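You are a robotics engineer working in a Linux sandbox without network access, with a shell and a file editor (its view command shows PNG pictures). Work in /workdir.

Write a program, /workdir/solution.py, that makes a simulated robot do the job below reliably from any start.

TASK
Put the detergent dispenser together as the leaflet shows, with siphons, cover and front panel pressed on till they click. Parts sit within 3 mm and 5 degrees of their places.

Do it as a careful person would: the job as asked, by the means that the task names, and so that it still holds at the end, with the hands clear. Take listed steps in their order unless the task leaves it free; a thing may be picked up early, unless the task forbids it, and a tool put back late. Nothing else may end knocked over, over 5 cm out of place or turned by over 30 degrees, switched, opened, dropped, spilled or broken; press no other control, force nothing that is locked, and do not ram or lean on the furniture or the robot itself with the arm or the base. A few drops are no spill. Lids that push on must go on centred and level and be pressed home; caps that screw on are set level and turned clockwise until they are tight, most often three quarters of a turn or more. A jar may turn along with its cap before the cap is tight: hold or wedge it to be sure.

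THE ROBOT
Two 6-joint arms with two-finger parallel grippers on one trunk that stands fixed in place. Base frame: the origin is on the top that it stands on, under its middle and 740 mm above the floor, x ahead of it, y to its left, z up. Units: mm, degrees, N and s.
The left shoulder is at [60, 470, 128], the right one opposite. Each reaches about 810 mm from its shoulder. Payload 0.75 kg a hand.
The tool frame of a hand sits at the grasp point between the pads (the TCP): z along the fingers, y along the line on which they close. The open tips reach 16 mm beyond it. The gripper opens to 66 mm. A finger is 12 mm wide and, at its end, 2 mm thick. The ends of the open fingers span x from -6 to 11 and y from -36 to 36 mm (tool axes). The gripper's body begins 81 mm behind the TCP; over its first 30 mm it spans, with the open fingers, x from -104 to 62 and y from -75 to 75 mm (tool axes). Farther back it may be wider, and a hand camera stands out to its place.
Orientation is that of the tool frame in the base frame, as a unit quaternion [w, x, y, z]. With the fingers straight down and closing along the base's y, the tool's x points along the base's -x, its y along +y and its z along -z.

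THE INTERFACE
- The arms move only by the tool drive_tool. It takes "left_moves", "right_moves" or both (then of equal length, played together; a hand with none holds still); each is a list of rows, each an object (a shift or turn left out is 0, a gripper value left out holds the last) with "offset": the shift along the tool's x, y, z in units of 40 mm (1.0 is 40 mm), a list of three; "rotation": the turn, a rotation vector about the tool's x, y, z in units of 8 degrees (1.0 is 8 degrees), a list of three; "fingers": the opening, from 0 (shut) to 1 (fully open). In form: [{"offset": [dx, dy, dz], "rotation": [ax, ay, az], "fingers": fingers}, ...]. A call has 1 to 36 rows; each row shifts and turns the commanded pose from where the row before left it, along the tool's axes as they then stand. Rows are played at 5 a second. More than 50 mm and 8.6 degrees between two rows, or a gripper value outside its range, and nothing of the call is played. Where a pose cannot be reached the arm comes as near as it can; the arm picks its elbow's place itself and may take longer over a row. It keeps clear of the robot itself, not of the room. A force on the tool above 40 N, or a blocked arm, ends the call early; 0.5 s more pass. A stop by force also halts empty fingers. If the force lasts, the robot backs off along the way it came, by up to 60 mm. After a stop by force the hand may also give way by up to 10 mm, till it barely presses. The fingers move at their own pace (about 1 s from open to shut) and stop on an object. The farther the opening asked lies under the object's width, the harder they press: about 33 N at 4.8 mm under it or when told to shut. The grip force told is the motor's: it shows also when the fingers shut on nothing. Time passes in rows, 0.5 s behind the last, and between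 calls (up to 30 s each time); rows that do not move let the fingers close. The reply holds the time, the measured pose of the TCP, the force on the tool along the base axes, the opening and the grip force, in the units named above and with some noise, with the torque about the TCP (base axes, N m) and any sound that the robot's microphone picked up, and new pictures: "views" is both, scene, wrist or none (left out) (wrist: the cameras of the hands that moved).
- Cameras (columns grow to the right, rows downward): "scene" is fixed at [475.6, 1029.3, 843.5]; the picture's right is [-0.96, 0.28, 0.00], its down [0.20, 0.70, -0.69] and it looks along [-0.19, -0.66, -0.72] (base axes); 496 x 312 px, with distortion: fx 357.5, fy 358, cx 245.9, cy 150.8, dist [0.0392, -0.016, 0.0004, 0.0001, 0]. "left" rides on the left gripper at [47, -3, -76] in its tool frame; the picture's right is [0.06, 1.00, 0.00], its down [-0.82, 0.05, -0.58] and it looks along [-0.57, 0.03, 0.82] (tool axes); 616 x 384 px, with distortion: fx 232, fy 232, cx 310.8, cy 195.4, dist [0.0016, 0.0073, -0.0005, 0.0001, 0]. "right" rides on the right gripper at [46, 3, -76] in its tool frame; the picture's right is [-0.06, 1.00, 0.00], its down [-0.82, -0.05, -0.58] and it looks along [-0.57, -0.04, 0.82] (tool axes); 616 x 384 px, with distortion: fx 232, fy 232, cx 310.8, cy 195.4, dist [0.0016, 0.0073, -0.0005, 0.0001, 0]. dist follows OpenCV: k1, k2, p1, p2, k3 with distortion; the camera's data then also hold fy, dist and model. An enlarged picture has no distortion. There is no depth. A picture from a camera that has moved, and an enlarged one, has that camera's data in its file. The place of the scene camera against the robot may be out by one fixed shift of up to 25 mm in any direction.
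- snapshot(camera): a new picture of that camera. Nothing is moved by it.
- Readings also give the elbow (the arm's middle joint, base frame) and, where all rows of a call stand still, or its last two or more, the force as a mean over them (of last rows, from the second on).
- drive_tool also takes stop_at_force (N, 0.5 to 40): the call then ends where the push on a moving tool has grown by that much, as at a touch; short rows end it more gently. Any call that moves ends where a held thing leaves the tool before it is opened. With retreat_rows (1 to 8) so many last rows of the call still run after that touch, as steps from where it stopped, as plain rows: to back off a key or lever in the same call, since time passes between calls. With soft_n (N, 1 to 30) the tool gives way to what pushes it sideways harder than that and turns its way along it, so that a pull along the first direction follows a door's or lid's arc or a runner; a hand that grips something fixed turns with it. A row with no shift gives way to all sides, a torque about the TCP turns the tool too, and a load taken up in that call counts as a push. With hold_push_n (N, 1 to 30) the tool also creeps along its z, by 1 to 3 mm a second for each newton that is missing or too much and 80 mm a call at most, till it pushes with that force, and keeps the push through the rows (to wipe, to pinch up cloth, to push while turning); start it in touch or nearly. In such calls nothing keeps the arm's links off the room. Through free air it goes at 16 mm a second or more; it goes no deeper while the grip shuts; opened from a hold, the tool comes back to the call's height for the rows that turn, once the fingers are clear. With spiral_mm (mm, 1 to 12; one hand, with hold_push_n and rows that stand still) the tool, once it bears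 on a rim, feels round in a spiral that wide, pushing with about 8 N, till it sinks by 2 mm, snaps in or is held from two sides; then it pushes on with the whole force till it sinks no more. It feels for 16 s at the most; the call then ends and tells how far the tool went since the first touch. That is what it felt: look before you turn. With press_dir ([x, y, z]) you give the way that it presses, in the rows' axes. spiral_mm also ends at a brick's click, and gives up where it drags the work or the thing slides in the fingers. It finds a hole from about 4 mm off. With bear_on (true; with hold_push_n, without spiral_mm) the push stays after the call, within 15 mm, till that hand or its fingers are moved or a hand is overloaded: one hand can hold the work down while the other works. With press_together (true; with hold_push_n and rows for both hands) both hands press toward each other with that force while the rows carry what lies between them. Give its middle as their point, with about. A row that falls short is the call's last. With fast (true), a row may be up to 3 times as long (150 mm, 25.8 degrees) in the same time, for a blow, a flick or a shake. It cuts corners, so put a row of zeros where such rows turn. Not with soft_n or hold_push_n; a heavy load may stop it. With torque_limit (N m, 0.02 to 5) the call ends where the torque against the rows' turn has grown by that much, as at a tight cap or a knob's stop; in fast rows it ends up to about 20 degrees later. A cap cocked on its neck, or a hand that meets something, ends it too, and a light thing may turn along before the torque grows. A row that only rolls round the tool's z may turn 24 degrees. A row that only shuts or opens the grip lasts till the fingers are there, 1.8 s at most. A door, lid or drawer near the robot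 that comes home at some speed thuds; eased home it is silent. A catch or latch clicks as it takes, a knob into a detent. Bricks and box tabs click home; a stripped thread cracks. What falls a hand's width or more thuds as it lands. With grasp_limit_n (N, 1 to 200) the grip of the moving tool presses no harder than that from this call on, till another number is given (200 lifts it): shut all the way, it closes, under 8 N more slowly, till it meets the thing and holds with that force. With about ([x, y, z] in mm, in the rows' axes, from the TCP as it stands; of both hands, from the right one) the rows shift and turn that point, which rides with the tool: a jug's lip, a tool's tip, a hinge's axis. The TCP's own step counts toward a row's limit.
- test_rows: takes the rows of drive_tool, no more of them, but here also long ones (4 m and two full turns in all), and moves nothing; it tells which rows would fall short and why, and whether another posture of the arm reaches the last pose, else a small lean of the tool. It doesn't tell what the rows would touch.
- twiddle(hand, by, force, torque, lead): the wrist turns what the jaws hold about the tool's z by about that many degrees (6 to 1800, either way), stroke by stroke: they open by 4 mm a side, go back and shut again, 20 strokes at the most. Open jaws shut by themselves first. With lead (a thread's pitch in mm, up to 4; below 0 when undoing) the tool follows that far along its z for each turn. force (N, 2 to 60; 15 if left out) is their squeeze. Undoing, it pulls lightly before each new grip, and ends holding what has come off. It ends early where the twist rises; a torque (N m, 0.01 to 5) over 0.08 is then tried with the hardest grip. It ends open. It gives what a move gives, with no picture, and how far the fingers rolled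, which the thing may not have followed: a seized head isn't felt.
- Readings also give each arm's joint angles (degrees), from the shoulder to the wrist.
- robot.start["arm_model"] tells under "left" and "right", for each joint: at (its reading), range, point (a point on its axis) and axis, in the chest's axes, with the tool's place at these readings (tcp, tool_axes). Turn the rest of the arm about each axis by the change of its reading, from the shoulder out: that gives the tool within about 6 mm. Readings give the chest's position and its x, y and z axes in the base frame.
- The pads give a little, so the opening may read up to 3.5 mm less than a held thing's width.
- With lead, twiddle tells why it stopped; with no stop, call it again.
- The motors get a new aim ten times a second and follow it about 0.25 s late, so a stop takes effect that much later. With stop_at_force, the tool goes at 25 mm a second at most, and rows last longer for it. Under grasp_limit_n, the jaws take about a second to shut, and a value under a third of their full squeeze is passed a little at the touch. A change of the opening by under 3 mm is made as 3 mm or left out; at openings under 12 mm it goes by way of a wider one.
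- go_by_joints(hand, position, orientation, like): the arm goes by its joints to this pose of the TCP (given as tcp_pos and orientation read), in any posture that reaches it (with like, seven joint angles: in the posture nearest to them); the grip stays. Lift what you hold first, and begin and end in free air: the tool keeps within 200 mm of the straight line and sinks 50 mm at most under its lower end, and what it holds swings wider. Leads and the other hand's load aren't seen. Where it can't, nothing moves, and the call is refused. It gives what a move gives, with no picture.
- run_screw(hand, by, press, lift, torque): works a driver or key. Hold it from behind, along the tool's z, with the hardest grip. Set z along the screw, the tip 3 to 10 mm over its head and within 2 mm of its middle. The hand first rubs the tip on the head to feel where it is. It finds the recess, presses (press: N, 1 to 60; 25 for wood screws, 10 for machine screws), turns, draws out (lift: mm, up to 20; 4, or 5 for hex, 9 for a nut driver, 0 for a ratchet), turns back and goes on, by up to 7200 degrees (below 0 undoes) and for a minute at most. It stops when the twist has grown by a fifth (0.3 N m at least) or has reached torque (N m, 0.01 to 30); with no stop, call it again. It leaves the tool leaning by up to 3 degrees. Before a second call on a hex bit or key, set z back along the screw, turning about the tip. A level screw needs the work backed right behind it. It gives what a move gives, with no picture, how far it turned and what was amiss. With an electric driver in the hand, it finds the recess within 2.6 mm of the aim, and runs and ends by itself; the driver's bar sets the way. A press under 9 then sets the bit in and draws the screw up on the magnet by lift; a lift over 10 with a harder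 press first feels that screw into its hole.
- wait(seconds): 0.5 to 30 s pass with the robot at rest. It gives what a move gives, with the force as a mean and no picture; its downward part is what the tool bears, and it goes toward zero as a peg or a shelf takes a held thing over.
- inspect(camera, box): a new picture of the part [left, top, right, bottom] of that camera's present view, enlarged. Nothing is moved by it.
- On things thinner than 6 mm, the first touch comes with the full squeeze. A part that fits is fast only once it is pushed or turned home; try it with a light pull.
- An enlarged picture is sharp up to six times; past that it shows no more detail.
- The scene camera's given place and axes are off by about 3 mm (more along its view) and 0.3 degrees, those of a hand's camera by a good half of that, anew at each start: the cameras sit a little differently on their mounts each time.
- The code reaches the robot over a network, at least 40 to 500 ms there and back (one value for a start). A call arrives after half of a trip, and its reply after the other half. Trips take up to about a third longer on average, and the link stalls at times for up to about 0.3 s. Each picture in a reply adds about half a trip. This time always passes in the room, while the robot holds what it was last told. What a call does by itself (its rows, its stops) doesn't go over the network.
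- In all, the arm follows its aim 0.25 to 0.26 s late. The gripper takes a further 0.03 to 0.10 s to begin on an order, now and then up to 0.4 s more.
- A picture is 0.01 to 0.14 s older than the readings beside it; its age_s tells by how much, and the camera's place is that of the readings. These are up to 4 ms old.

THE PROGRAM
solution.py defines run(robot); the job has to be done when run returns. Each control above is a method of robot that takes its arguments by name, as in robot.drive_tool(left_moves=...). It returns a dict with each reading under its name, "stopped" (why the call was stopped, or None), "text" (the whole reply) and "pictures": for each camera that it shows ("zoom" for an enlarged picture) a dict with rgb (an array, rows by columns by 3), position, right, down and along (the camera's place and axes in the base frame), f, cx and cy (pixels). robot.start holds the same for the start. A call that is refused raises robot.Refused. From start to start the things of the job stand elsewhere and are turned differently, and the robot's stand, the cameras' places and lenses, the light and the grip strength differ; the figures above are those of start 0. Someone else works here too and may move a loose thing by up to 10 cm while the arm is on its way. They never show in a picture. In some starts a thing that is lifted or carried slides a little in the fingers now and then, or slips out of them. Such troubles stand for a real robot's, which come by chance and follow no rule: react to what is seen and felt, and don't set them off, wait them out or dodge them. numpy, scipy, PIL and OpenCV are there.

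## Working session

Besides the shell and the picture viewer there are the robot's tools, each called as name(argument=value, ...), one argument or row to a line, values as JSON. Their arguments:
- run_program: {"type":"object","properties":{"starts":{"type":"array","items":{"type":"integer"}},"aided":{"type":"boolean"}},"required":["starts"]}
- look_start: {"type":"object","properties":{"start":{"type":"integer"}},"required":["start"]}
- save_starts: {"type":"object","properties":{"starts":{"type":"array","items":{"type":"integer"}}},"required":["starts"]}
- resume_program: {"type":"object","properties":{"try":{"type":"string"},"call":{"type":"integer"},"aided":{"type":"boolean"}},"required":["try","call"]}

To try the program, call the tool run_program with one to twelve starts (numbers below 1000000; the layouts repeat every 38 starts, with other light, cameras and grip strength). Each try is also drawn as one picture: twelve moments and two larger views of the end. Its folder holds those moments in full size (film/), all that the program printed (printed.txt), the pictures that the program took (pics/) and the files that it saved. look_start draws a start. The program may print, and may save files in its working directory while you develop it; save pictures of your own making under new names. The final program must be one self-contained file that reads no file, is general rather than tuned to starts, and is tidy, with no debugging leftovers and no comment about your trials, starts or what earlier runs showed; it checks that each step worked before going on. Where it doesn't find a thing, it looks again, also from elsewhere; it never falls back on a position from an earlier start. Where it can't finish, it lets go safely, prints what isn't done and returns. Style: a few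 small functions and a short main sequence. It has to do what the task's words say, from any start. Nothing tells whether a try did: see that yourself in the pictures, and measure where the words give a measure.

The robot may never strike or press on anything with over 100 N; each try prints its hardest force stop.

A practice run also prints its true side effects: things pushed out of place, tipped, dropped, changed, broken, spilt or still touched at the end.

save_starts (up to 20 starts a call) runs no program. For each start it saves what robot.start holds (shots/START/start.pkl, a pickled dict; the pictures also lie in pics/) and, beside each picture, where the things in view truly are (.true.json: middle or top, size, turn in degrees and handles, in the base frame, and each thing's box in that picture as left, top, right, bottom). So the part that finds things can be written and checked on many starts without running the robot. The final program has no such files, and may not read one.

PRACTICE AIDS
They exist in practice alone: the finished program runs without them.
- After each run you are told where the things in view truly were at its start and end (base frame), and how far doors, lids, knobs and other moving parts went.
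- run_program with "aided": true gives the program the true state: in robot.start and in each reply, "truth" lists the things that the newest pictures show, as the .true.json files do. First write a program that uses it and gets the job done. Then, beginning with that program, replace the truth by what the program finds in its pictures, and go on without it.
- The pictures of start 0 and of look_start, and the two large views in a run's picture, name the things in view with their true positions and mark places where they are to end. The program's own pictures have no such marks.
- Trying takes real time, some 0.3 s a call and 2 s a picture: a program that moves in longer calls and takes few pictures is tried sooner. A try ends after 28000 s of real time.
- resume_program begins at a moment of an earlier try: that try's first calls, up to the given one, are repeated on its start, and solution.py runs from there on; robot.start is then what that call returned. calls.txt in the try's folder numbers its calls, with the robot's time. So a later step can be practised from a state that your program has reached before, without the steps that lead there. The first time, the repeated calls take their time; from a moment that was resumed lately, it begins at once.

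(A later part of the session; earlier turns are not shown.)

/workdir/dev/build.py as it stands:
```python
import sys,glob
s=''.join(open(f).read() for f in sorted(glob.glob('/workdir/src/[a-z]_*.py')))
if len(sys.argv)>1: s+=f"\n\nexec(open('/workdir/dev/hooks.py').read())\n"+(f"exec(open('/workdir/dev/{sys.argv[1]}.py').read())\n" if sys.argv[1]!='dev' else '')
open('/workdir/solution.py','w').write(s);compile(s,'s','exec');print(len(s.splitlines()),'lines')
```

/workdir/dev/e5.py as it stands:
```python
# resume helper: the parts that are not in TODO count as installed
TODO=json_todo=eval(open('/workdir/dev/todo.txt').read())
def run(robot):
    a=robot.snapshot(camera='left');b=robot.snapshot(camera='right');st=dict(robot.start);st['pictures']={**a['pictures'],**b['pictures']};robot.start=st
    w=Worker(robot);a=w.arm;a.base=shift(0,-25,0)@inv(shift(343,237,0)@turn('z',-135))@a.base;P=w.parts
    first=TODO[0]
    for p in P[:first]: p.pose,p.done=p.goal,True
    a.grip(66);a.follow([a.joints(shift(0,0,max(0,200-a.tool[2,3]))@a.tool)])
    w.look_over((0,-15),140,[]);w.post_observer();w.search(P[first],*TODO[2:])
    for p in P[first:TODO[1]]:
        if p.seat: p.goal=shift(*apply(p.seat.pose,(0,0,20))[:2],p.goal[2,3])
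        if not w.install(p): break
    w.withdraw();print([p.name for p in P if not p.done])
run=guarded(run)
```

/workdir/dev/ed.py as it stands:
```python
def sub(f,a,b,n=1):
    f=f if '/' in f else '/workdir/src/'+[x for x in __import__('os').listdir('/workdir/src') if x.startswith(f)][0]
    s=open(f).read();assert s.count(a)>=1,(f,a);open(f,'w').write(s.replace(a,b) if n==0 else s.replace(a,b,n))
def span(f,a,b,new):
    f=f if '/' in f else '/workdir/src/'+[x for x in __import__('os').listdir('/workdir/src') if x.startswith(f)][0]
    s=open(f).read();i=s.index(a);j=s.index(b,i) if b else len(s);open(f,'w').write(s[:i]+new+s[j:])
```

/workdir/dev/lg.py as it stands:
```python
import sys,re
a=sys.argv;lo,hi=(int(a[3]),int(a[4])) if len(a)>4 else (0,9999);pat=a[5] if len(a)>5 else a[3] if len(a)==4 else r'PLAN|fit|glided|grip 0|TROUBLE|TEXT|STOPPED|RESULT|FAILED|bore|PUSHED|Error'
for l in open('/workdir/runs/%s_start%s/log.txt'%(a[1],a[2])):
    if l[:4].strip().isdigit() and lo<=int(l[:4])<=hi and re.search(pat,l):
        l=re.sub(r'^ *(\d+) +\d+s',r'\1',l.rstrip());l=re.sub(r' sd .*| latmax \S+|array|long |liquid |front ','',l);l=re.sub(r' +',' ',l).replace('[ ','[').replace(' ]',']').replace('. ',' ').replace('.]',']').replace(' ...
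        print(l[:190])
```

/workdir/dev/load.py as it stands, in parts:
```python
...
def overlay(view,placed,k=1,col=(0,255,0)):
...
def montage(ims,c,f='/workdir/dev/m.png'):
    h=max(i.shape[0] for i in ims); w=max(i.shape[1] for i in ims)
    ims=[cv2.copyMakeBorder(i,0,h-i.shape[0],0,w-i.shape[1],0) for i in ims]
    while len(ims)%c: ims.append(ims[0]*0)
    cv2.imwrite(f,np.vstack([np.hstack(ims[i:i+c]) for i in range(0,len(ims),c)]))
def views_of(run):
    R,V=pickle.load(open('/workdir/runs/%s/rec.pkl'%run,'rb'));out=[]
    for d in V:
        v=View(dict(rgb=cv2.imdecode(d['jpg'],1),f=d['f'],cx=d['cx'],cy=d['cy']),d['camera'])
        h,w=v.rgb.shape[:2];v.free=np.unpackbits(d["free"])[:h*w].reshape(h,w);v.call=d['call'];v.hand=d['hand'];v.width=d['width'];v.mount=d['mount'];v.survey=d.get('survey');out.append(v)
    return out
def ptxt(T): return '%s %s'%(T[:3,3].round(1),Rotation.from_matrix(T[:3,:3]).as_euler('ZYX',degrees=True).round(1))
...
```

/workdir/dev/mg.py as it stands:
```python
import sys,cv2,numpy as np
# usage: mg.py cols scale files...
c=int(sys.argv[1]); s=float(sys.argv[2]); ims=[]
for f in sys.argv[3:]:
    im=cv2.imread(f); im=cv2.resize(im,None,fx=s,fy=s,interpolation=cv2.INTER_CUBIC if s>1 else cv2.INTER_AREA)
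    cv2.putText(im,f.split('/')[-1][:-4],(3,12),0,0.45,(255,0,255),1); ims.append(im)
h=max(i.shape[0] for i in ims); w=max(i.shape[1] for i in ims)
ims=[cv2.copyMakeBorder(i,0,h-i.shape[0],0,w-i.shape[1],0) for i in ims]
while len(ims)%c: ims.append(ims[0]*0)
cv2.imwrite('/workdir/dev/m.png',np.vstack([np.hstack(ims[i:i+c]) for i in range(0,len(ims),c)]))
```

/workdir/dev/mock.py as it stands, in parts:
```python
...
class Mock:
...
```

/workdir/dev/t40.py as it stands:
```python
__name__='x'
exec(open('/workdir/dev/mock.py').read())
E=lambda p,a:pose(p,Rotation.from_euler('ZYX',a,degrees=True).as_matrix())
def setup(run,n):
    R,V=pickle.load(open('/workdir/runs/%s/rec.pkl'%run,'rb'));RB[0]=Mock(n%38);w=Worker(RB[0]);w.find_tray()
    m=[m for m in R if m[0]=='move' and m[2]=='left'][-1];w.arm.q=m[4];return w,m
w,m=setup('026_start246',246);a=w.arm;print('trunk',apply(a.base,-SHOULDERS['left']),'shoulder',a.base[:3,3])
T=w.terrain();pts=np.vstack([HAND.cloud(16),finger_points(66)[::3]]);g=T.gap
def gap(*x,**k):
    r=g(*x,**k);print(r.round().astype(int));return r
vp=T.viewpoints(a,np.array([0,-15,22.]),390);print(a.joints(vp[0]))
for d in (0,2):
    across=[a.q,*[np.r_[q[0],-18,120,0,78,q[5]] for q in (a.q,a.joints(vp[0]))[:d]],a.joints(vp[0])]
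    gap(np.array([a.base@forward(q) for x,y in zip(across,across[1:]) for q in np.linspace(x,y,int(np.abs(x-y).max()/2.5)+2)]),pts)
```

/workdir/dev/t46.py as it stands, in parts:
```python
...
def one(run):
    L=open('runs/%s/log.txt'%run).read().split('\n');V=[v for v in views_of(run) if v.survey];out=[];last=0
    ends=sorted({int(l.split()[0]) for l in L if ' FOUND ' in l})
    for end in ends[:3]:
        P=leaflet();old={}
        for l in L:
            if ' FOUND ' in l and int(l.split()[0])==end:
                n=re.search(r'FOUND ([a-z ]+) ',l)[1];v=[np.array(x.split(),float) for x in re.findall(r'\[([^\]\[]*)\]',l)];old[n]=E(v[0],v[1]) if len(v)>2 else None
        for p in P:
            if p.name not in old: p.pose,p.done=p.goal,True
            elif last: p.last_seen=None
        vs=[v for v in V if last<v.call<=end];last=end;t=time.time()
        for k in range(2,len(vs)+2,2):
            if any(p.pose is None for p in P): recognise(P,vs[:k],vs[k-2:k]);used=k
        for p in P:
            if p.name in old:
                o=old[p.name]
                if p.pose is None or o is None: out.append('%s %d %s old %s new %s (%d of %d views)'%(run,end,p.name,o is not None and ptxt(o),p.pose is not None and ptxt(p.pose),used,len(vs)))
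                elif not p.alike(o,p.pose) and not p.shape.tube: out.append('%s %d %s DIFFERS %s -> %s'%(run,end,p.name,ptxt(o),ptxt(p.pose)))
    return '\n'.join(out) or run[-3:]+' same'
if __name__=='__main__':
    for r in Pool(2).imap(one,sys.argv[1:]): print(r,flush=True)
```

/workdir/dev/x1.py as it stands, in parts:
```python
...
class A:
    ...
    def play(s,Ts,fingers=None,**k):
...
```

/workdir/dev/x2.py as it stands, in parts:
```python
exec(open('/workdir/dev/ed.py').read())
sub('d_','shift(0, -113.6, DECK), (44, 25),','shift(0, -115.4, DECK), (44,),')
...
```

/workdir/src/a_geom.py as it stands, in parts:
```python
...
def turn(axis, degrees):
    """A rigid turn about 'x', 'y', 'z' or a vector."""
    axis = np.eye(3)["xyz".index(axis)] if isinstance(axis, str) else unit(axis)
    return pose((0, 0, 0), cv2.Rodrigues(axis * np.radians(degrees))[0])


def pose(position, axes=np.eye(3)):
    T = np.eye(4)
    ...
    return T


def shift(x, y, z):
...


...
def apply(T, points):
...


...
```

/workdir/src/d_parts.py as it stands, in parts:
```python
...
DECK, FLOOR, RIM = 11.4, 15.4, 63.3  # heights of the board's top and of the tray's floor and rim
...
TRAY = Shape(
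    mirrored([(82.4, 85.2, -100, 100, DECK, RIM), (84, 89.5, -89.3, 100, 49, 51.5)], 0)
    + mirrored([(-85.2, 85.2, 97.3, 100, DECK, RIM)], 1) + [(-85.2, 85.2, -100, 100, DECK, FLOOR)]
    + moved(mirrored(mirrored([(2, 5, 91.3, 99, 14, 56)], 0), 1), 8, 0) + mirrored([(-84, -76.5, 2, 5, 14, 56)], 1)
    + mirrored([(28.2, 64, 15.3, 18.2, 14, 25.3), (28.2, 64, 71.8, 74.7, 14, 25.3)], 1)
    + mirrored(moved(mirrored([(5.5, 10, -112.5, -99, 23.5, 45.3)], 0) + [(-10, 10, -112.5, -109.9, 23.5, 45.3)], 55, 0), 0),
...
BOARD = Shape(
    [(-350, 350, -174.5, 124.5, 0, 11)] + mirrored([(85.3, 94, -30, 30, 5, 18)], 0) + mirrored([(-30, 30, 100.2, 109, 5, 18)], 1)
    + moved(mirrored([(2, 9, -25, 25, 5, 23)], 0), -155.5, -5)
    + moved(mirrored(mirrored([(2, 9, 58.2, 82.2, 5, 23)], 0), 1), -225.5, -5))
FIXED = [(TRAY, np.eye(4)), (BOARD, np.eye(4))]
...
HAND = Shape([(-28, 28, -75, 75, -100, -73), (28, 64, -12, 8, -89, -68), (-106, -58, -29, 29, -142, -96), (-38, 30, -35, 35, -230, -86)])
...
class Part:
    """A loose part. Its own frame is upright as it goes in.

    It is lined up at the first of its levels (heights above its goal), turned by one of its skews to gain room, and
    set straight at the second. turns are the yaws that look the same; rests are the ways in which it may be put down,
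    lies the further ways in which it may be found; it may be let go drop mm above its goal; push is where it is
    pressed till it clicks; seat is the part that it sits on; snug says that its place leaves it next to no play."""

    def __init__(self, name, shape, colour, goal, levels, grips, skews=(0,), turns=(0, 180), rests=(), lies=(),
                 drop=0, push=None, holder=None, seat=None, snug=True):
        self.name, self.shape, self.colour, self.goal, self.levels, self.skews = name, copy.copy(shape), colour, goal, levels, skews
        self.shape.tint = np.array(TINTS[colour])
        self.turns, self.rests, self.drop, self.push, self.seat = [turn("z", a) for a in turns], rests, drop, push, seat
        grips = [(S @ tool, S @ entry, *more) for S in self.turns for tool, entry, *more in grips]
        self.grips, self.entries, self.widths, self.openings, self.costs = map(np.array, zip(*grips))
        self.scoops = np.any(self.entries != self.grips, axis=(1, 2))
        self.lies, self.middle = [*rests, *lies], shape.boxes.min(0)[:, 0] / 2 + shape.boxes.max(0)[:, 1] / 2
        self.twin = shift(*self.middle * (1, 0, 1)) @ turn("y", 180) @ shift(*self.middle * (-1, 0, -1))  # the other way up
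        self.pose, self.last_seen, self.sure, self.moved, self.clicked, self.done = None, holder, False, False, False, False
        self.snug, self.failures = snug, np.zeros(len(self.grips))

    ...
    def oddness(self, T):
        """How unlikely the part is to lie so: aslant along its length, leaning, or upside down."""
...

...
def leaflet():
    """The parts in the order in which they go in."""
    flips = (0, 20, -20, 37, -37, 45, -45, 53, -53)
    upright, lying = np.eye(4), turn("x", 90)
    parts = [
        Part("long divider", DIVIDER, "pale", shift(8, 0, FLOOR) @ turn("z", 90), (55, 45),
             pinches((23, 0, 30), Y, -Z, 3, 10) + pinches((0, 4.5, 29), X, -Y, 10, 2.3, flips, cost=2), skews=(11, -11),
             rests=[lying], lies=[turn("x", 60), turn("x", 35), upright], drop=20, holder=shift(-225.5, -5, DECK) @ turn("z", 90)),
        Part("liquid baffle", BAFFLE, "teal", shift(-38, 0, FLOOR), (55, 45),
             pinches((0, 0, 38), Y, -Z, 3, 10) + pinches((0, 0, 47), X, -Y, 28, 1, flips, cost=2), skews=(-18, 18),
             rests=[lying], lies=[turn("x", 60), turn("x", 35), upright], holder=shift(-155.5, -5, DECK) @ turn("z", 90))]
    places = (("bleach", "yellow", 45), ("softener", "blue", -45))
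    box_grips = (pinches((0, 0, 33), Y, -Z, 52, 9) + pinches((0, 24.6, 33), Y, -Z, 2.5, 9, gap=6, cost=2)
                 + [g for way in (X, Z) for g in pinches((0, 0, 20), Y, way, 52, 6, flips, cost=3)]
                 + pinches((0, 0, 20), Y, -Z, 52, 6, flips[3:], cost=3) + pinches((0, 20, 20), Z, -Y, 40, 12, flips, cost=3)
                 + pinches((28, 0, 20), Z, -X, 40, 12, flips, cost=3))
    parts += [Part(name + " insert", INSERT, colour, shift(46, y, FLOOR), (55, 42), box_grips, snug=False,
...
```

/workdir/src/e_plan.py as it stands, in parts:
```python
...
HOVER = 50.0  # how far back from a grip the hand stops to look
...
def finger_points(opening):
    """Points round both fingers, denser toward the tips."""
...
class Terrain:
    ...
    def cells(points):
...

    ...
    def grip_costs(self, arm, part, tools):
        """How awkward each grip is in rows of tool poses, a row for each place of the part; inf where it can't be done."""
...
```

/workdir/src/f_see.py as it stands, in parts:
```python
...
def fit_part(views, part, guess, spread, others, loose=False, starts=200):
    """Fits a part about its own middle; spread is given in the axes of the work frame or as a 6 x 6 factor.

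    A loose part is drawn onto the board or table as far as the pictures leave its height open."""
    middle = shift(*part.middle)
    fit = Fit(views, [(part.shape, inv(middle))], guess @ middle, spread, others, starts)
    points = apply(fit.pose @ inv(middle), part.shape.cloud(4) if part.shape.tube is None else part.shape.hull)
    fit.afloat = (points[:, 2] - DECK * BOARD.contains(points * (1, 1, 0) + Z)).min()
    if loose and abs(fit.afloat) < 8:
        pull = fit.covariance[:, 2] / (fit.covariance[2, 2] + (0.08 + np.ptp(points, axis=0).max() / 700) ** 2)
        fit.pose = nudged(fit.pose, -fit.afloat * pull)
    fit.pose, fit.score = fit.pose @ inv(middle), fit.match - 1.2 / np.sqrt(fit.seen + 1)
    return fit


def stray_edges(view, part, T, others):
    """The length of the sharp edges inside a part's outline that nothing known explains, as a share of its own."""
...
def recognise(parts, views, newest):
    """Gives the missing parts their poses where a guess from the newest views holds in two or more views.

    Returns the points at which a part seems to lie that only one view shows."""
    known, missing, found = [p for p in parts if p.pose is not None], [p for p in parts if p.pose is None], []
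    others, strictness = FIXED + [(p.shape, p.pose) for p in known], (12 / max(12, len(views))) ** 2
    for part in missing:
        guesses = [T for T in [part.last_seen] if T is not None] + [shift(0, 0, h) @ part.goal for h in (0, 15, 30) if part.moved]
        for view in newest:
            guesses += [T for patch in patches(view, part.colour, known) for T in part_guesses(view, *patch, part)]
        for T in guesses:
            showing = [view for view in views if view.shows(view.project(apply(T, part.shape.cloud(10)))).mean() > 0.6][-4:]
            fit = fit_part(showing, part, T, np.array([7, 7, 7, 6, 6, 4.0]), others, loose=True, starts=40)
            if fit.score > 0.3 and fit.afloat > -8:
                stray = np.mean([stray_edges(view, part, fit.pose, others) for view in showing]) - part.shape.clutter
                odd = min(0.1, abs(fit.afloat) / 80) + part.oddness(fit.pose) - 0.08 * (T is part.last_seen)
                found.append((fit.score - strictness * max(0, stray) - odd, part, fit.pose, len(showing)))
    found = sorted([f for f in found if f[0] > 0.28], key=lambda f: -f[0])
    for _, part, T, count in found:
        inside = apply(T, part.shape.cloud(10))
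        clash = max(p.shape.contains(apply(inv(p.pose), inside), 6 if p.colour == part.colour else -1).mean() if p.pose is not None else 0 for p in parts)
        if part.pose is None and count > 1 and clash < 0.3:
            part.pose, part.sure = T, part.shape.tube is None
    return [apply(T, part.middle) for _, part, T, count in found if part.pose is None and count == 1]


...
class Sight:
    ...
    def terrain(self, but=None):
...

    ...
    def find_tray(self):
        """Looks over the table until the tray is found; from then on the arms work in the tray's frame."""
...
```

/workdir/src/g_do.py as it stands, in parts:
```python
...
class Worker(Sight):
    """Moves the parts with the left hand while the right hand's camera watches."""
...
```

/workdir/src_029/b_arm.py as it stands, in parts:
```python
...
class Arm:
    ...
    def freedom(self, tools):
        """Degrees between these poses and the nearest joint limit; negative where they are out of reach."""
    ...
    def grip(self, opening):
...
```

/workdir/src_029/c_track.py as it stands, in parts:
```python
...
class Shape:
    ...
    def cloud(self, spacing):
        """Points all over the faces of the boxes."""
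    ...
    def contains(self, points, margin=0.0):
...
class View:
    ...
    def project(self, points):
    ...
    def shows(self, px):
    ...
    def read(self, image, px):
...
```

```bash
cd /workdir; cat > dev/t50.py <<'E'
import os
os.environ['OMP_NUM_THREADS']=os.environ['OPENBLAS_NUM_THREADS']='1'
exec(open('/workdir/dev/load.py').read())
run=sys.argv[1];lo=int(sys.argv[2])
V=[v for v in views_of(run) if v.survey and v.call>lo];P=leaflet();part=P[0]
print([v.call for v in V])
others=FIXED
G=[shift(x,0,z)@turn('z',90)@turn('y',s)@turn('x',l)@shift(*-part.middle) for x in range(-60,61,12) for z,s in((23,0),(43,13),(43,-13),(70,0)) for l in(90,-90)]
for n in (2,4,len(V)):
    views=V[:n];res=[];t=time.time()
    for T in G:
        showing=[v for v in views if v.shows(v.project(apply(T,part.shape.cloud(10)))).mean()>0.6][-4:]
        fit=fit_part(showing,part,T,np.array([7,7,7,6,6,4.0]),others,loose=True,starts=40)
        res.append((fit.score,fit,showing))
    res.sort(key=lambda r:-r[0]);print(n,'views',time.time()-t)
    for s,f,sh in res[:6]:
        stray=np.mean([stray_edges(v,part,f.pose,others) for v in sh]) if sh else 0
        print('  %.2f'%s,f.seen,len(sh),ptxt(f.pose),apply(f.pose,part.middle).round(1),'afloat %.1f stray %.2f odd %.2f'%(f.afloat,stray,part.oddness(f.pose)))
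s,f,sh=res[0];montage([overlay(v,[(part.shape,f.pose)]) for v in sh],2,'/workdir/dev/m_%s.png'%run[-3:])
E
python3 dev/t50.py 032_start397 33 > /tmp/a.txt & python3 dev/t50.py 032_start403 39 > /tmp/b.txt; wait; cat /tmp/a.txt /tmp/b.txt
```

```text
[38, 41, 44, 47, 50, 53, 57, 60, 64, 68, 72, 75, 79, 84, 88, 92, 96, 99, 103, 107, 113, 116, 120, 124, 128, 131, 135, 138]
2 views 7.5532097816467285
  0.33 503 2 [-33.2   0.5  23.1] [ 89.9  -0.4 -98.9] [-56.9   0.5  19.3] afloat -6.9 stray 0.28 odd 0.08
  0.30 1115 2 [-15.8  -0.   21.6] [ 89.6  -0.2 -77.7] [-39.3   0.1  26.7] afloat 5.1 stray 0.18 odd 0.10
  0.30 1119 2 [-59.7   0.3  41.5] [ 88.9  -2.  110. ] [-37.1   0.2  33.3] afloat 8.8 stray 0.17 odd 0.11
  0.29 1117 2 [-15.5   0.   21.4] [ 89.2  -1.  -68.5] [-37.8   0.2  30.2] afloat 6.7 stray 0.22 odd 0.10
  0.29 1039 2 [-59.4   7.   41.6] [ 89.5  -0.5 105. ] [-36.2   6.8  35.4] afloat 12.6 stray 0.32 odd 0.10
  0.28 1035 2 [-13.    6.6  29.3] [ 89.5  -0.5 -75.2] [-36.2   6.8  35.4] afloat 11.3 stray 0.33 odd 0.10
4 views 8.682957649230957
  0.33 503 2 [-33.2   0.5  23.1] [ 89.9  -0.4 -98.9] [-56.9   0.5  19.3] afloat -6.9 stray 0.28 odd 0.08
  0.30 1115 2 [-15.8  -0.   21.6] [ 89.6  -0.2 -77.7] [-39.3   0.1  26.7] afloat 5.1 stray 0.18 odd 0.10
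  0.30 1119 2 [-59.7   0.3  41.5] [ 88.9  -2.  110. ] [-37.1   0.2  33.3] afloat 8.8 stray 0.17 odd 0.11
  0.29 1117 2 [-15.5   0.   21.4] [ 89.2  -1.  -68.5] [-37.8   0.2  30.2] afloat 6.7 stray 0.22 odd 0.10
  0.29 1039 2 [-59.4   7.   41.6] [ 89.5  -0.5 105. ] [-36.2   6.8  35.4] afloat 12.6 stray 0.32 odd 0.10
  0.28 1035 2 [-13.    6.6  29.3] [ 89.5  -0.5 -75.2] [-36.2   6.8  35.4] afloat 11.3 stray 0.33 odd 0.10
28 views 12.590047836303711
  0.45 1087 4 [-63.2   0.5  21.8] [89.5 -0.3 88.8] [-39.2   0.3  22.3] afloat 3.6 stray 0.14 odd 0.01
  0.44 1079 4 [-63.3   0.5  21.5] [89.5 -0.2 88.8] [-39.4   0.3  22.1] afloat 3.4 stray 0.16 odd 0.01
  0.43 1098 4 [-15.3   0.1  22.7] [ 89.5  -0.3 -91.4] [-39.3   0.3  22.2] afloat 3.6 stray 0.13 odd 0.01
  0.42 970 4 [-63.    0.7  21.8] [89.2 -0.8 88.5] [-39.    0.4  22.5] afloat 3.7 stray 0.15 odd 0.02
  0.41 1119 4 [-15.4   0.1  22.6] [ 89.5  -0.2 -91.3] [-39.3   0.3  22. ] afloat 3.4 stray 0.17 odd 0.01
  0.40 1416 4 [-63.5  -6.   21.2] [89.6 -0.2 88.6] [-39.5  -6.2  21.8] afloat 3.1 stray 0.18 odd 0.01
[44, 47, 50, 54, 57, 60, 64, 67, 71, 74, 77, 81, 84, 88, 91, 94, 98, 102, 105, 109, 115, 119, 123, 127, 132, 136, 140, 143]
2 views 7.526024580001831
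  0.52 1076 2 [-38.6   3.7  39.7] [ 92.8 -14.5  88.9] [-14.6   4.7  40.2] afloat 3.4 stray 0.14 odd 0.16
  0.52 1075 2 [-38.6   3.7  39.8] [ 92.8 -14.5  88.9] [-14.6   4.7  40.2] afloat 3.5 stray 0.14 odd 0.16
  0.52 1075 2 [-38.6   3.7  39.8] [ 92.8 -14.5  88.9] [-14.6   4.7  40.2] afloat 3.5 stray 0.14 odd 0.16
  0.52 1075 2 [-38.6   3.7  39.8] [ 92.8 -14.5  88.9] [-14.6   4.7  40.2] afloat 3.5 stray 0.14 odd 0.16
  0.52 1076 2 [-38.6   3.7  39.7] [ 92.8 -14.5  88.9] [-14.6   4.7  40.2] afloat 3.4 stray 0.13 odd 0.16
  0.52 1076 2 [-38.6   3.7  39.7] [ 92.8 -14.5  88.9] [-14.6   4.7  40.2] afloat 3.4 stray 0.14 odd 0.16
4 views 7.753168821334839
  0.52 1076 2 [-38.6   3.7  39.7] [ 92.8 -14.5  88.9] [-14.6   4.7  40.2] afloat 3.4 stray 0.14 odd 0.16
  0.52 1075 2 [-38.6   3.7  39.8] [ 92.8 -14.5  88.9] [-14.6   4.7  40.2] afloat 3.5 stray 0.14 odd 0.16
  0.52 1075 2 [-38.6   3.7  39.8] [ 92.8 -14.5  88.9] [-14.6   4.7  40.2] afloat 3.5 stray 0.14 odd 0.16
  0.52 1075 2 [-38.6   3.7  39.8] [ 92.8 -14.5  88.9] [-14.6   4.7  40.2] afloat 3.5 stray 0.14 odd 0.16
  0.52 1076 2 [-38.6   3.7  39.7] [ 92.8 -14.5  88.9] [-14.6   4.7  40.2] afloat 3.4 stray 0.13 odd 0.16
  0.52 1076 2 [-38.6   3.7  39.7] [ 92.8 -14.5  88.9] [-14.6   4.7  40.2] afloat 3.4 stray 0.14 odd 0.16
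28 views 12.4969322681427
  0.49 1835 4 [ 9.1  5.9 41.4] [ 92.8 -14.5 -91.3] [-14.8   4.9  40.8] afloat 3.6 stray 0.14 odd 0.16
  0.48 1566 4 [-38.8   3.9  40.4] [ 92.7 -14.7  88.9] [-14.8   4.9  40.8] afloat 3.2 stray 0.12 odd 0.16
  0.48 1566 4 [-38.8   3.9  40.4] [ 92.7 -14.7  88.9] [-14.8   4.9  40.8] afloat 3.2 stray 0.12 odd 0.16
  0.48 1431 4 [ 9.1  5.8 41.4] [ 92.6 -14.7 -91.4] [-14.9   4.8  40.8] afloat 3.6 stray 0.11 odd 0.16
  0.48 1555 4 [ 9.1  5.9 41.2] [ 92.7 -14.7 -91.1] [-14.8   4.9  40.8] afloat 3.1 stray 0.13 odd 0.16
  0.48 1555 4 [ 9.1  5.9 41.2] [ 92.7 -14.7 -91.1] [-14.8   4.9  40.8] afloat 3.1 stray 0.13 odd 0.16
```

```bash
cd /workdir; cp -r src src_032; cat dev/ed.py; cat > /tmp/e.py <<'E'
exec(open('/workdir/dev/ed.py').read())
sub('f_','''    fit.afloat = (points[:, 2] - DECK * BOARD.contains(points * (1, 1, 0) + Z)).min()
''','''    under = points * (1, 1, 0)
    fit.afloat = (points[:, 2] - DECK * BOARD.contains(under + Z) - (FLOOR - DECK) * TRAY.contains(under + (FLOOR - 1) * Z)).min()
''')
sub('f_','A loose part is drawn onto the board or table as far','A loose part is drawn onto the ground under it as far')
sub('f_','''        guesses = [T for T in [part.last_seen] if T is not None] + [shift(0, 0, h) @ part.goal for h in (0, 15, 30) if part.moved]
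''','''        guesses = [] if part.last_seen is None else [part.last_seen]
        if part.moved:  # it may be in the tray, where its colour doesn't give it away
            guesses += [shift(0, 0, h) @ part.goal for h in (0, 15, 30)] + list(part.fallen)
''')
sub('d_','''    lies the further ways in which it may be found; it may be let go drop mm above its goal; push is where it is
    pressed till it clicks; seat is the part that it sits on; snug says that its place leaves it next to no play."""
''','''    lies the further ways in which it may be found, fallen its poses when dropped into the tray; it may be let go
    drop mm above its goal; push is where it is pressed till it clicks; seat is the part that it sits on; snug says
    that its place leaves it next to no play."""
''')
sub('d_','''                 drop=0, push=None,''','''                 fallen=(), drop=0, push=None,''')
sub('d_','''        self.snug, self.failures = snug, np.zeros(len(self.grips))''','''        self.fallen, self.snug, self.failures = fallen, snug, np.zeros(len(self.grips))''')
sub('d_','''upright], drop=20, holder=shift(-225.5, -5, DECK) @ turn("z", 90)),
''','''upright], drop=20, holder=shift(-225.5, -5, DECK) @ turn("z", 90),
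             fallen=[shift(x, 0, z) @ turn("z", 90) @ turn("y", slope) @ lying
                     for x in range(-84, 37, 12) for z, slope in ((22, 0), (42, 14), (42, -14))]),
''')
E
python3 /tmp/e.py; sed -i 's/            elif last: p.last_seen=None/            elif last: p.last_seen=None;p.moved=p is [q for q in P if q.name in old][0]/' dev/t46.py; time python3 dev/t46.py 032_start397 032_start403 032_start399 032_start402 032_start401; ls runs | grep ^032
```

```text
def sub(f,a,b,n=1):
    f=f if '/' in f else '/workdir/src/'+[x for x in __import__('os').listdir('/workdir/src') if x.startswith(f)][0]
    s=open(f).read();assert s.count(a)>=1,(f,a);open(f,'w').write(s.replace(a,b) if n==0 else s.replace(a,b,n))
def span(f,a,b,new):
    f=f if '/' in f else '/workdir/src/'+[x for x in __import__('os').listdir('/workdir/src') if x.startswith(f)][0]
    s=open(f).read();i=s.index(a);j=s.index(b,i) if b else len(s);open(f,'w').write(s[:i]+new+s[j:])
032_start397 138 long divider old False new [-63.    0.3  22.7] [89.3 -0.8 89.3] (14 of 28 views)
032_start403 143 long divider old False new [-38.8   3.9  40.7] [ 92.7 -14.7  88.9] (26 of 28 views)
399 same
032_start402 420 front panel DIFFERS [-313.9   -5.2   11.8] [89.9 -0.1  0.3] -> [-298.3   -5.3   11.7] [-90.    0.1  -0.4]
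032_start402 455 front panel DIFFERS [-313.8   -5.2   12.2] [89.9 -0.3  0.3] -> [-298.3   -5.2   12.2] [-90.1   0.3  -0.4]
032_start401 371 long divider old [-160.3  -92.6   10.6] [-78.1  -0.8   1.5] new False (6 of 6 views)
032_start395
032_start396
032_start397
032_start399
032_start400
032_start401
032_start402
032_start403
real	3m58.300s
user	7m35.392s
sys	0m4.254s
```

```bash
cd /workdir; python3 - <<'E'
s=open('dev/t51.py').read()
s=s.replace("end=min(int(l.split()[0]) for l in L if ' PLAN ' in l)","end=min([int(l.split()[0]) for l in L if ' RESULT long' in l]+[9999])")
s=s.replace("V=[v for v in views_of(run) if v.survey and v.call<=end];P=leaflet();part=P[0];res=[]","P=leaflet();part=P[0];res=[];V=[v for v in views_of(run) if v.survey and v.call<=end and v.shows(v.project(TRAY.cloud(20))).mean()>.6]\n    if len(V)<2: return None")
s=s.replace("print(r,flush=True)","r and print(r,flush=True)")
open('dev/t51.py','w').write(s)
E
time python3 dev/t51.py $(for r in $(ls runs | grep -E '^(02[0-9]|03[0-2])_start'); do [ -f runs/$r/rec.pkl ] && grep -q "RESULT long" runs/$r/log.txt && echo $r; done) 2>&1 | tail -40
```

```text
('020_start34', [(np.float64(-0.04), np.float64(0.16), np.float64(0.37), 2, '[-42.5  -6.3  41.4] [86.7 14.2 87.9]'), (np.float64(0.27), np.float64(0.29), np.float64(0.46), 4, '[-43.  -13.4  42.5] [86.6 15.3 88.3]')])
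('021_start34', [(-1,), (-1,)])
('021_start39', [(-1,), (np.float64(0.19), np.float64(0.32), np.float64(0.4), 4, '[22.5  6.  15.6] [82.7  0.4 -4.1]')])
('023_start47', [(-1,), (-1,)])
('023_start65', [(-1,), (-1,)])
('024_start217', [(-1,), (-1,)])
('026_start217', [(-1,)])
('026_start246', [(-1,), (-1,)])
('032_start396', [(-1,), (-1,)])
('032_start397', [(np.float64(-0.04), np.float64(0.1), np.float64(0.3), 2, '[-60.    0.3  39.6] [ 89.   -1.5 110.2]'), (np.float64(0.21), np.float64(0.36), np.float64(0.41), 4, '[-63.3   0.5  22.3] [89.5 -0.4 89.2]')])
('032_start399', [(-1,), (-1,)])
('032_start401', [(-1,), (-1,)])
('032_start403', [(np.float64(0.22), np.float64(0.33), np.float64(0.52), 2, '[-38.8   3.7  40.7] [ 92.8 -14.5  88.8]'), (np.float64(0.17), np.float64(0.28), np.float64(0.47), 4, '[-38.9   4.   40.7] [ 92.8 -14.5  88.8]')])
real	1m34.063s
user	2m52.073s
sys	0m8.164s
```

```bash
cd /workdir; cat > /tmp/e.py <<'E'
exec(open('/workdir/dev/ed.py').read())
span('f_','        guesses = [] if part.last_seen is None','        for view in newest:','''        likely = [T for T in [part.last_seen] if T is not None] + [T for T in part.fallen if part.moved]
        guesses = likely + [shift(0, 0, h) @ part.goal for h in (0, 15, 30) if part.moved]
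''')
sub('f_','''        for T in guesses:
            showing''','''        for k, T in enumerate(guesses):
            showing''')
sub('f_','0.08 * (T is part.last_seen)','0.08 * (k < len(likely))')
sub('/workdir/dev/e5.py',"    a.grip(66);","    P[first].moved=True;P[first].last_seen=None;a.grip(66);")
E
python3 /tmp/e.py; python3 dev/t46.py 032_start397 032_start403; python3 dev/build.py dev; python3 dev/mock.py 0 1 | grep -v "put together"; echo "(0,2,(-40,0))" > dev/todo.txt; python3 dev/build.py e5; sed -n 30,40p runs/032_start397/calls.txt | cut -c1-150; sed -n 36,44p runs/032_start403/calls.txt | cut -c1-150; grep -n "work board" runs/032_start397/*.txt runs/032_start403/*.txt | head -4 | cut -c1-250
```

```text
032_start397 138 long divider old False new [-63.2   0.2  22.3] [89.4 -0.5 89.3] (10 of 28 views)
032_start403 143 long divider old False new [-38.8   3.7  40.6] [ 92.8 -14.5  88.8] (8 of 28 views)
1311 lines
    ld21* lb0* bi1* si0* bs48* ss9 ss96* cc0* fp26 fp0* 271 calls 8s
    ld16* lb0* bi0* si0* bs13 bs97* ss6 ss13 ss48* cc0* fp7 fp13 fp0* 349 calls 12s
1312 lines
30 109.8 s drive_tool
31 111.2 s drive_tool
32 117.7 s drive_tool
33 119.1 s drive_tool
34 121.5 s drive_tool
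35 123.0 s drive_tool
36 130.7 s drive_tool
37 130.8 s inspect
38 131.4 s inspect
39 136.3 s drive_tool
40 136.3 s inspect
36 142.3 s drive_tool
37 144.0 s drive_tool
38 151.1 s drive_tool
39 152.9 s drive_tool
40 155.9 s drive_tool
41 158.1 s drive_tool
42 166.1 s drive_tool
43 166.4 s inspect
44 167.4 s inspect
```

resume_program(
  try="032_start397",
  call=35,
)

```text
start 397: the program ran to its end; ended at 451 s after 142 calls; force stops 0; side effects: none; picture: runs/033_start397/film.png
truly, at the start (base frame, mm): long divider middle [516.0, 382.0, 35.0], turned -45.0 degrees; liquid baffle middle [467.0, 332.0, 38.0], turned -45.0 degrees; softener insert middle [320.0, 59.0, 31.0], turned -39.0 degrees; bleach insert middle [219.0, 106.0, 31.0], turned -135.0 degrees; softener siphon middle [173.0, 194.0, 29.0], turned -135.0 degrees; bleach siphon middle [131.0, 152.0, 29.0], turned -135.0 degrees; insert cover middle [148.0, 14.0, 24.0], turned -135.0 degrees; front panel middle [595.0, 482.0, 25.0], turned -116.0 degrees; detergent dispenser middle [356.0, 224.0, 37.0], turned -135.0 degrees; grey work board middle [343.0, 237.0, 12.0], turned -135.0 degrees
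truly, at the end (base frame, mm): long divider middle [355.0, 214.0, 39.0], turned 135.0 degrees; liquid baffle middle [387.0, 246.0, 42.0], turned -135.0 degrees; softener insert middle [320.0, 59.0, 31.0], turned -39.0 degrees; bleach insert middle [219.0, 106.0, 31.0], turned -135.0 degrees; softener siphon middle [173.0, 194.0, 29.0], turned -135.0 degrees; bleach siphon middle [131.0, 152.0, 29.0], turned -135.0 degrees; insert cover middle [149.0, 14.0, 24.0], turned -135.0 degrees; front panel middle [596.0, 482.0, 25.0], turned -116.0 degrees; detergent dispenser middle [356.0, 224.0, 37.0], turned -135.0 degrees; grey work board middle [343.0, 237.0, 12.0], turned -135.0 degrees; dispenser leaflet middle [475.0, -33.0, 133.0], turned -136.0 degrees
['bleach insert', 'softener insert', 'bleach siphon', 'softener siphon', 'cover', 'front panel']
```

resume_program(
  try="032_start403",
  call=41,
)

```text
start 403: the program ran to its end; ended at 579 s after 155 calls; force stops 0; side effects: none; picture: runs/034_start403/film.png
truly, at the start (base frame, mm): long divider middle [516.0, 382.0, 35.0], turned -45.0 degrees; liquid baffle middle [467.0, 332.0, 38.0], turned -45.0 degrees; softener insert middle [268.0, 39.0, 31.0], turned -166.0 degrees; bleach insert middle [221.0, 153.0, 31.0], turned -94.0 degrees; softener siphon middle [173.0, 194.0, 29.0], turned -135.0 degrees; bleach siphon middle [131.0, 152.0, 29.0], turned -135.0 degrees; insert cover middle [148.0, 14.0, 24.0], turned -135.0 degrees; front panel middle [611.0, 482.0, 24.0], turned 4.0 degrees; detergent dispenser middle [356.0, 224.0, 37.0], turned -135.0 degrees; grey work board middle [343.0, 237.0, 12.0], turned -135.0 degrees
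truly, at the end (base frame, mm): long divider middle [355.0, 214.0, 39.0], turned 135.0 degrees; liquid baffle middle [388.0, 246.0, 42.0], turned -135.0 degrees; softener insert middle [268.0, 39.0, 31.0], turned -166.0 degrees; bleach insert middle [221.0, 153.0, 31.0], turned -94.0 degrees; softener siphon middle [173.0, 194.0, 29.0], turned -135.0 degrees; bleach siphon middle [131.0, 152.0, 29.0], turned -135.0 degrees; insert cover middle [149.0, 14.0, 24.0], turned -135.0 degrees; front panel middle [611.0, 482.0, 24.0], turned 4.0 degrees; detergent dispenser middle [356.0, 224.0, 37.0], turned -135.0 degrees; grey work board middle [343.0, 237.0, 12.0], turned -135.0 degrees; dispenser leaflet middle [513.0, 12.0, 133.0], turned -138.0 degrees
['bleach insert', 'softener insert', 'bleach siphon', 'softener siphon', 'cover', 'front panel']
```

```bash
cd /workdir; python3 dev/lg.py 029 387 330 460 'PLAN|TROUBLE|RESULT|FOUND' | head -20; echo "(5,6,(102,-33))" > dev/todo.txt; sed -i 's/P\[first\].moved=True;P\[first\].last_seen=None;//' dev/e5.py; python3 dev/build.py e5; sed -n 380,388p runs/029_start387/calls.txt
```

```text
366 RESULT bleach siphon True [0 0 0 0 0 0] True None
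377 PLAN softener siphon grip 8 [155.1 -83.3 30] [-87.1 -36.4 -180] to [74 -132.1 11.4] [-135 0 0] False q [-59 29 96 -11 93 -15] [-92 2 150 67 61 -148]
382 TROUBLE the softener siphon isn't where it was expected
407 FOUND softener siphon [99.2 -50 19.3] [170.4 -0.5 87.6] mid [102.1 -32.8 20] truth None
407 FOUND cover [296 -5.7 12.8] [0 -0.2 0.3] mid [296 -5.8 25.3] truth None
407 FOUND panel [-303.3 -26.7 27.1] [-95.3 0.3 89.2] mid [-339.1 -23.3 26.1] truth None
422 TROUBLE the softener siphon lies where it can't be gripped
441 FOUND softener siphon [98.7 -51 19.4] [170 -0.5 89.9] mid [101.7 -33.7 19.4] truth None
441 FOUND cover [295.7 -5.6 12.6] [0 0.1 0.4] mid [295.7 -5.7 25.1] truth None
441 FOUND panel [-303.4 -27 26.7] [-95.3 -0.1 89] mid [-339.2 -23.6 26] truth None
457 TROUBLE the softener siphon lies where it can't be gripped
1312 lines
380 680.6 s drive_tool
381 680.7 s inspect
382 681.4 s inspect
383 682.8 s drive_tool
384 685.8 s drive_tool
385 693.8 s drive_tool
386 694.7 s drive_tool
387 694.8 s inspect
388 695.6 s inspect
```

resume_program(
  try="029_start387",
  call=385,
)

```text
start 387: the program ran to its end; ended at 2219 s after 553 calls; force stops 0; side effects: none; picture: runs/035_start387/film.png
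truly, at the start (base frame, mm): long divider middle [516.0, 382.0, 35.0], turned -45.0 degrees; liquid baffle middle [467.0, 332.0, 38.0], turned -45.0 degrees; softener insert middle [283.0, 42.0, 31.0], turned -135.0 degrees; bleach insert middle [214.0, 116.0, 31.0], turned -168.0 degrees; softener siphon middle [184.0, 180.0, 19.0], turned -91.0 degrees; bleach siphon middle [152.0, 153.0, 19.0], turned 77.0 degrees; insert cover middle [148.0, 14.0, 24.0], turned -135.0 degrees; front panel middle [584.0, 475.0, 25.0], turned 130.0 degrees; detergent dispenser middle [356.0, 224.0, 37.0], turned -135.0 degrees; grey work board middle [343.0, 237.0, 12.0], turned -135.0 degrees
truly, at the end (base frame, mm): long divider middle [356.0, 213.0, 39.0], turned -45.0 degrees; liquid baffle middle [388.0, 245.0, 42.0], turned -135.0 degrees; softener insert middle [297.0, 217.0, 35.0], turned 45.0 degrees; bleach insert middle [361.0, 153.0, 35.0], turned -135.0 degrees; softener siphon middle [266.0, 170.0, 19.0], turned 35.0 degrees; bleach siphon middle [361.0, 153.0, 37.0], turned -167.0 degrees; insert cover middle [149.0, 14.0, 24.0], turned -135.0 degrees; front panel middle [584.0, 475.0, 25.0], turned 130.0 degrees; detergent dispenser middle [357.0, 223.0, 37.0], turned -135.0 degrees; grey work board middle [343.0, 237.0, 12.0], turned -135.0 degrees; dispenser leaflet middle [520.0, 10.0, 133.0], turned -136.0 degrees
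softener siphon: the softener siphon lies where it can't be gripped; looking again
softener siphon: the softener siphon lies where it can't be gripped; looking again
softener siphon: the softener siphon lies where it can't be gripped; looking again
softener siphon: the softener siphon lies where it can't be gripped; looking again
softener siphon: the softener siphon lies where it can't be gripped; looking again
softener siphon: the softener siphon lies where it can't be gripped; looking again
softener siphon: the softener siphon lies where it can't be gripped; looking again
softener siphon: the softener siphon lies where it can't be gripped; looking again
softener siphon: the softener siphon lies where it can't be gripped; looking again
softener siphon: the softener siphon lies where it can't be gripped; looking again
softener siphon: the softener siphon lies where it can't be gripped; looking again
softener siphon: the softener siphon lies where it can't be gripped; looking again
softener siphon: the softener siphon lies where it can't be gripped; looking again
softener siphon: the softener siphon lies where it can't be gripped; looking again
softener siphon: the softener siphon lies where it can't be gripped; looking again
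softener siphon: the softener siphon lies where it can't be gripped; looking again
['softener siphon', 'cover', 'front panel']
```

```bash
cd /workdir; python3 dev/lg.py 035 387 0 60 'PLAN|TROUBLE|RESULT|FOUND|fit|bore' | head -30; ls runs/035_start387/*.jpg | head -30; cat dev/t43.py
```

```text
27 FOUND softener siphon [98.9 -50.2 19.5] [170.4 0 88.4] mid [101.8 -33 19.9] truth None
27 FOUND cover [296.1 -5.8 12.6] [-0.2 0.2 0.2] mid [296.2 -5.8 25.1] truth None
27 FOUND panel [-303.4 -26.7 26.8] [-95.3 0.3 89.2] mid [-339.3 -23.4 25.9] truth None
34 fit softener siphon m0.56 n184 [98.6 -50.7 20] [169.4 0 89.7] step [-0.3 -0.5 0.5 -1.3 0.2 -1] err 
34 bore 0 0.300
42 fit softener siphon m0.66 n184 [99.1 -51.1 20] [169.5 0 91.1] step [0.4 -0.5 0 -1.4 0.3 0.1] err 
42 bore 35 0.040
42 TROUBLE the softener siphon lies where it can't be gripped
runs/035_start387/v0008_locate_0.jpg
runs/035_start387/v0027_search_0.jpg
runs/035_start387/v0027_search_1.jpg
runs/035_start387/v0027_search_2.jpg
runs/035_start387/v0027_search_3.jpg
runs/035_start387/v0027_search_4.jpg
runs/035_start387/v0027_search_5.jpg
runs/035_start387/v0034_fit_0.jpg
runs/035_start387/v0034_fit_1.jpg
runs/035_start387/v0042_fit_0.jpg
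runs/035_start387/v0042_fit_1.jpg
runs/035_start387/v0061_search_0.jpg
runs/035_start387/v0061_search_1.jpg
runs/035_start387/v0061_search_2.jpg
runs/035_start387/v0061_search_3.jpg
runs/035_start387/v0061_search_4.jpg
runs/035_start387/v0061_search_5.jpg
runs/035_start387/v0068_fit_0.jpg
runs/035_start387/v0068_fit_1.jpg
runs/035_start387/v0076_fit_0.jpg
runs/035_start387/v0076_fit_1.jpg
runs/035_start387/v0095_search_0.jpg
runs/035_start387/v0095_search_1.jpg
runs/035_start387/v0095_search_2.jpg
runs/035_start387/v0095_search_3.jpg
runs/035_start387/v0095_search_4.jpg
runs/035_start387/v0095_search_5.jpg
runs/035_start387/v0102_fit_0.jpg
runs/035_start387/v0102_fit_1.jpg
runs/035_start387/v0110_fit_0.jpg
# parts slid in a random direction till they touch something (or 130 mm): can they be planned?
exec(open('/workdir/dev/t40.py').read().split("w,m=setup(")[0])
rng=np.random.default_rng(int(sys.argv[1]));bad={};N={};t0=time.time();ks=[int(c) for c in sys.argv[3]]
while time.time()-t0<float(sys.argv[2]):
    n=int(rng.integers(38));RB[0]=Mock(n);w=Worker(RB[0]);w.find_tray();k=int(rng.choice(ks));P=w.parts;p=P[k]
    for j,q in enumerate(P): q.pose=q.goal if j<k else RB[0].true[q.name]
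    T=w.terrain(p);base=p.pose
    if k in(0,1,4,5): base=shift(*apply(base,p.middle))@turn('z',rng.uniform(0,360))@turn('x',90)@shift(*-p.middle)
    c=apply(base,p.middle);ok=None
    for _ in range(60):
        a=rng.uniform(0,6.283);B=shift(*c)@turn('z',rng.uniform(-40,40))@shift(*-c)@base
        Xs=np.array([p.resting(shift(*d*np.array([np.cos(a),np.sin(a),0]))@B) for d in range(20,130,2)])
        m=(Xs@shift(*p.middle))[:,:3,3];g=(T.gap(Xs,p.shape.cloud(5) if k not in(4,5) else p.shape.cloud(3),wide=False)>-1.3*(k in(4,5))-.3)
        if not g[0] or g.all(): continue
        i=np.argmin(g)-1
        if abs(m[i,0])<345 and -170<m[i,1]<120: ok=Xs[i];break
    if ok is None: continue
    p.pose=X_=ok;N[p.name]=N.get(p.name,0)+1
    try: T.plan(w.arm,p)
    except Trouble: bad[p.name]=bad.get(p.name,0)+1;print(n,p.name,apply(X_,p.middle).round(),ptxt(X_)[-18:],'now',np.isfinite(T.grip_costs(w.arm,p,X_@p.entries[None])).sum(),flush=True)
print(bad,'of',N)
```

```bash
cd /workdir; python3 dev/mg.py 2 1 runs/035_start387/v0034_fit_0.jpg runs/035_start387/v0042_fit_0.jpg runs/035_start387/v0034_fit_1.jpg runs/035_start387/v0027_search_0.jpg
```

```text
(no output)
```

View /workdir/dev/m.png

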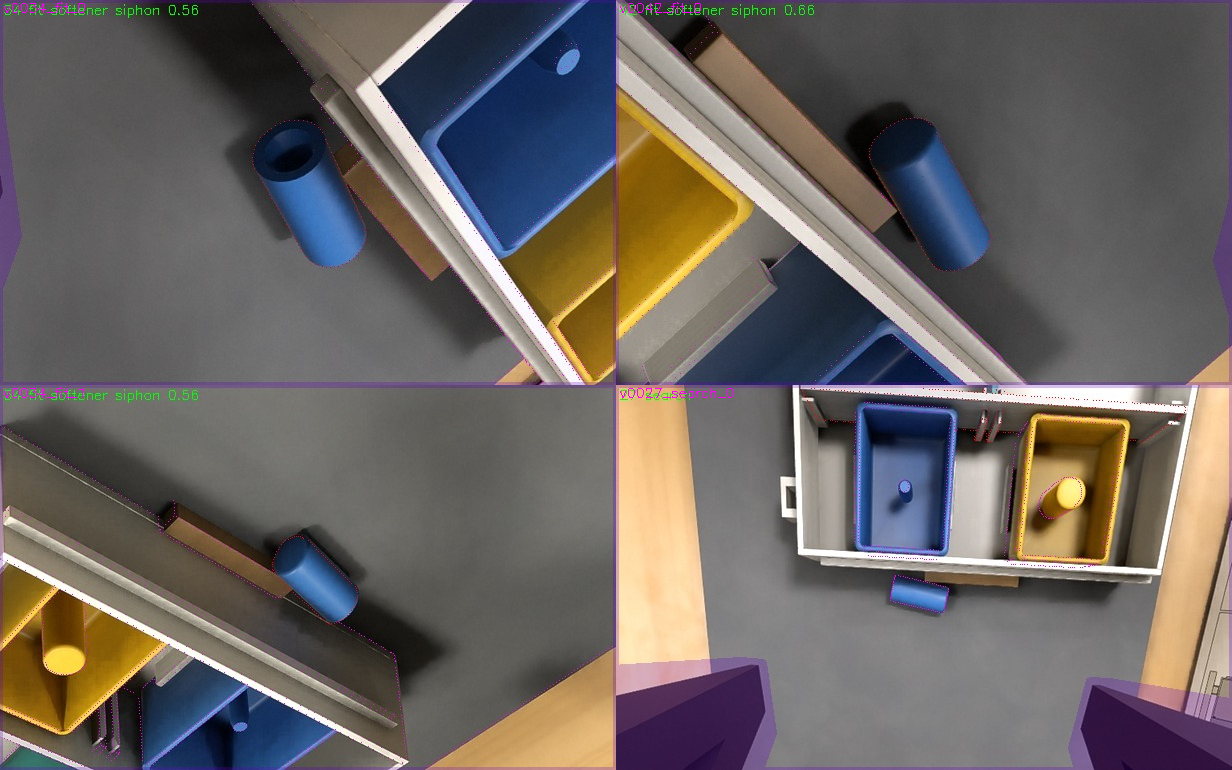

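```bash
cd /workdir; cat > dev/t52.py <<'E'
exec(open('/workdir/dev/t40.py').read().split("w,m=setup(")[0])
RB[0]=Mock(387%38);w=Worker(RB[0]);w.find_tray();P=w.parts;p=P[5]
for j,q in enumerate(P): q.pose=q.goal if j<5 else RB[0].true[q.name]
E=lambda p,a:pose(p,Rotation.from_euler('ZYX',a,degrees=True).as_matrix())
p.pose=E([99.1,-51.1,20],[169.5,0,91.1]);T=w.terrain(p);arm=w.arm
tools=p.pose@p.entries;c=T.grip_costs(arm,p,tools[None])[0];print(np.isfinite(c).sum())
for g in np.where((p.widths==35)&(tools[:,2,2]<-.45))[0]:
    t=tools[g];back=t@shift(0,0,-HOVER);o=p.openings[g];pts=np.vstack([finger_points(o),finger_points(o-8)[:40]])
    gp=[T.gap((t@shift(0,0,-d))[None],pts,wide=False)[0] for d in(0,12,28)]
    P_=apply(t,pts);k=np.argmin(P_[:,2]-T.near[T.cells(P_)])
    print(g,t[:3,2].round(2),'free',[round(float(arm.freedom(x))) for x in(t,back,shift(0,0,75)@t)],'body',[round(T.gap(x[None],HAND.cloud(16))[0]) for x in(t,back)],'tips',np.round(gp,1),P_[k].round(1),c[g])
E
python3 dev/t52.py
```

```text
0
20 [-0. -0. -1.] free [47, 56, 55] body [36, 86] tips [-31.4 -19.4  -3.4] [ 91.1 -54.6  20.1] inf
21 [-0. -0. -1.] free [47, 56, 55] body [40, 90] tips [-31.4 -19.4  -3.4] [ 91.1 -54.6  20.1] inf
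22 [-0.3  0.  -1. ] free [50, 57, 53] body [42, 94] tips [-44.1 -20.8  14.9] [ 86.4 -55.9  19.2] inf
23 [-0.3  0.  -1. ] free [50, 57, 53] body [45, 97] tips [-44.1 -20.8  14.9] [ 86.4 -55.9  19.2] inf
44 [-0.5  0.1 -0.9] free [49, 51, 48] body [41, 84] tips [-31.9  12.1  26. ] [ 91.1 -54.7  19.6] inf
45 [-0.5  0.1 -0.9] free [49, 51, 48] body [46, 89] tips [-31.9  12.1  26. ] [ 91.1 -54.7  19.6] inf
46 [-0.7  0.1 -0.7] free [43, 43, 41] body [5, 41] tips [-29.3  13.2  24.5] [ 91.  -52.6  22.2] inf
47 [-0.7  0.1 -0.7] free [39, 41, 41] body [23, 59] tips [-29.3  13.2  24.5] [ 91.  -52.6  22.2] inf
68 [-0.8  0.1 -0.5] free [35, 33, 33] body [-37, -774] tips [ 1.  7. 15.] [106.3  -9.9  12. ] inf
69 [-0.8  0.1 -0.5] free [30, 33, 33] body [-7, -760] tips [ 1.  7. 15.] [106.3  -9.9  12. ] inf
260 [ 0.8 -0.2 -0.5] free [30, 33, 33] body [-59, -40] tips [-47.5 -43.6 -37.3] [ 85.4 -54.6  15.8] inf
261 [ 0.8 -0.2 -0.5] free [35, 34, 33] body [-88, -57] tips [-47.5 -43.6 -37.3] [ 85.4 -54.6  15.8] inf
262 [ 0.7 -0.1 -0.7] free [38, 40, 42] body [-36, -7] tips [-49.8 -45.3 -34.8] [ 85.8 -54.4  13.5] inf
263 [ 0.7 -0.1 -0.7] free [42, 43, 42] body [-52, -11] tips [-49.9 -45.3 -34.8] [ 86.5 -50.4  13.4] inf
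284 [ 0.5 -0.1 -0.9] free [49, 51, 49] body [-7, 31] tips [-40.5 -36.5 -25.5] [ 85.  -54.4  22.8] inf
285 [ 0.5 -0.1 -0.9] free [49, 51, 49] body [-9, 40] tips [-40.5 -36.5 -25.5] [ 85.  -54.4  22.8] inf
286 [ 0.2 -0.1 -1. ] free [50, 57, 53] body [16, 64] tips [-46.2 -38.3 -22.8] [ 86.5 -53.8  17.1] inf
287 [ 0.2 -0.1 -1. ] free [50, 57, 53] body [26, 74] tips [-46.2 -38.3 -22.8] [ 86.5 -53.8  17.1] inf
```

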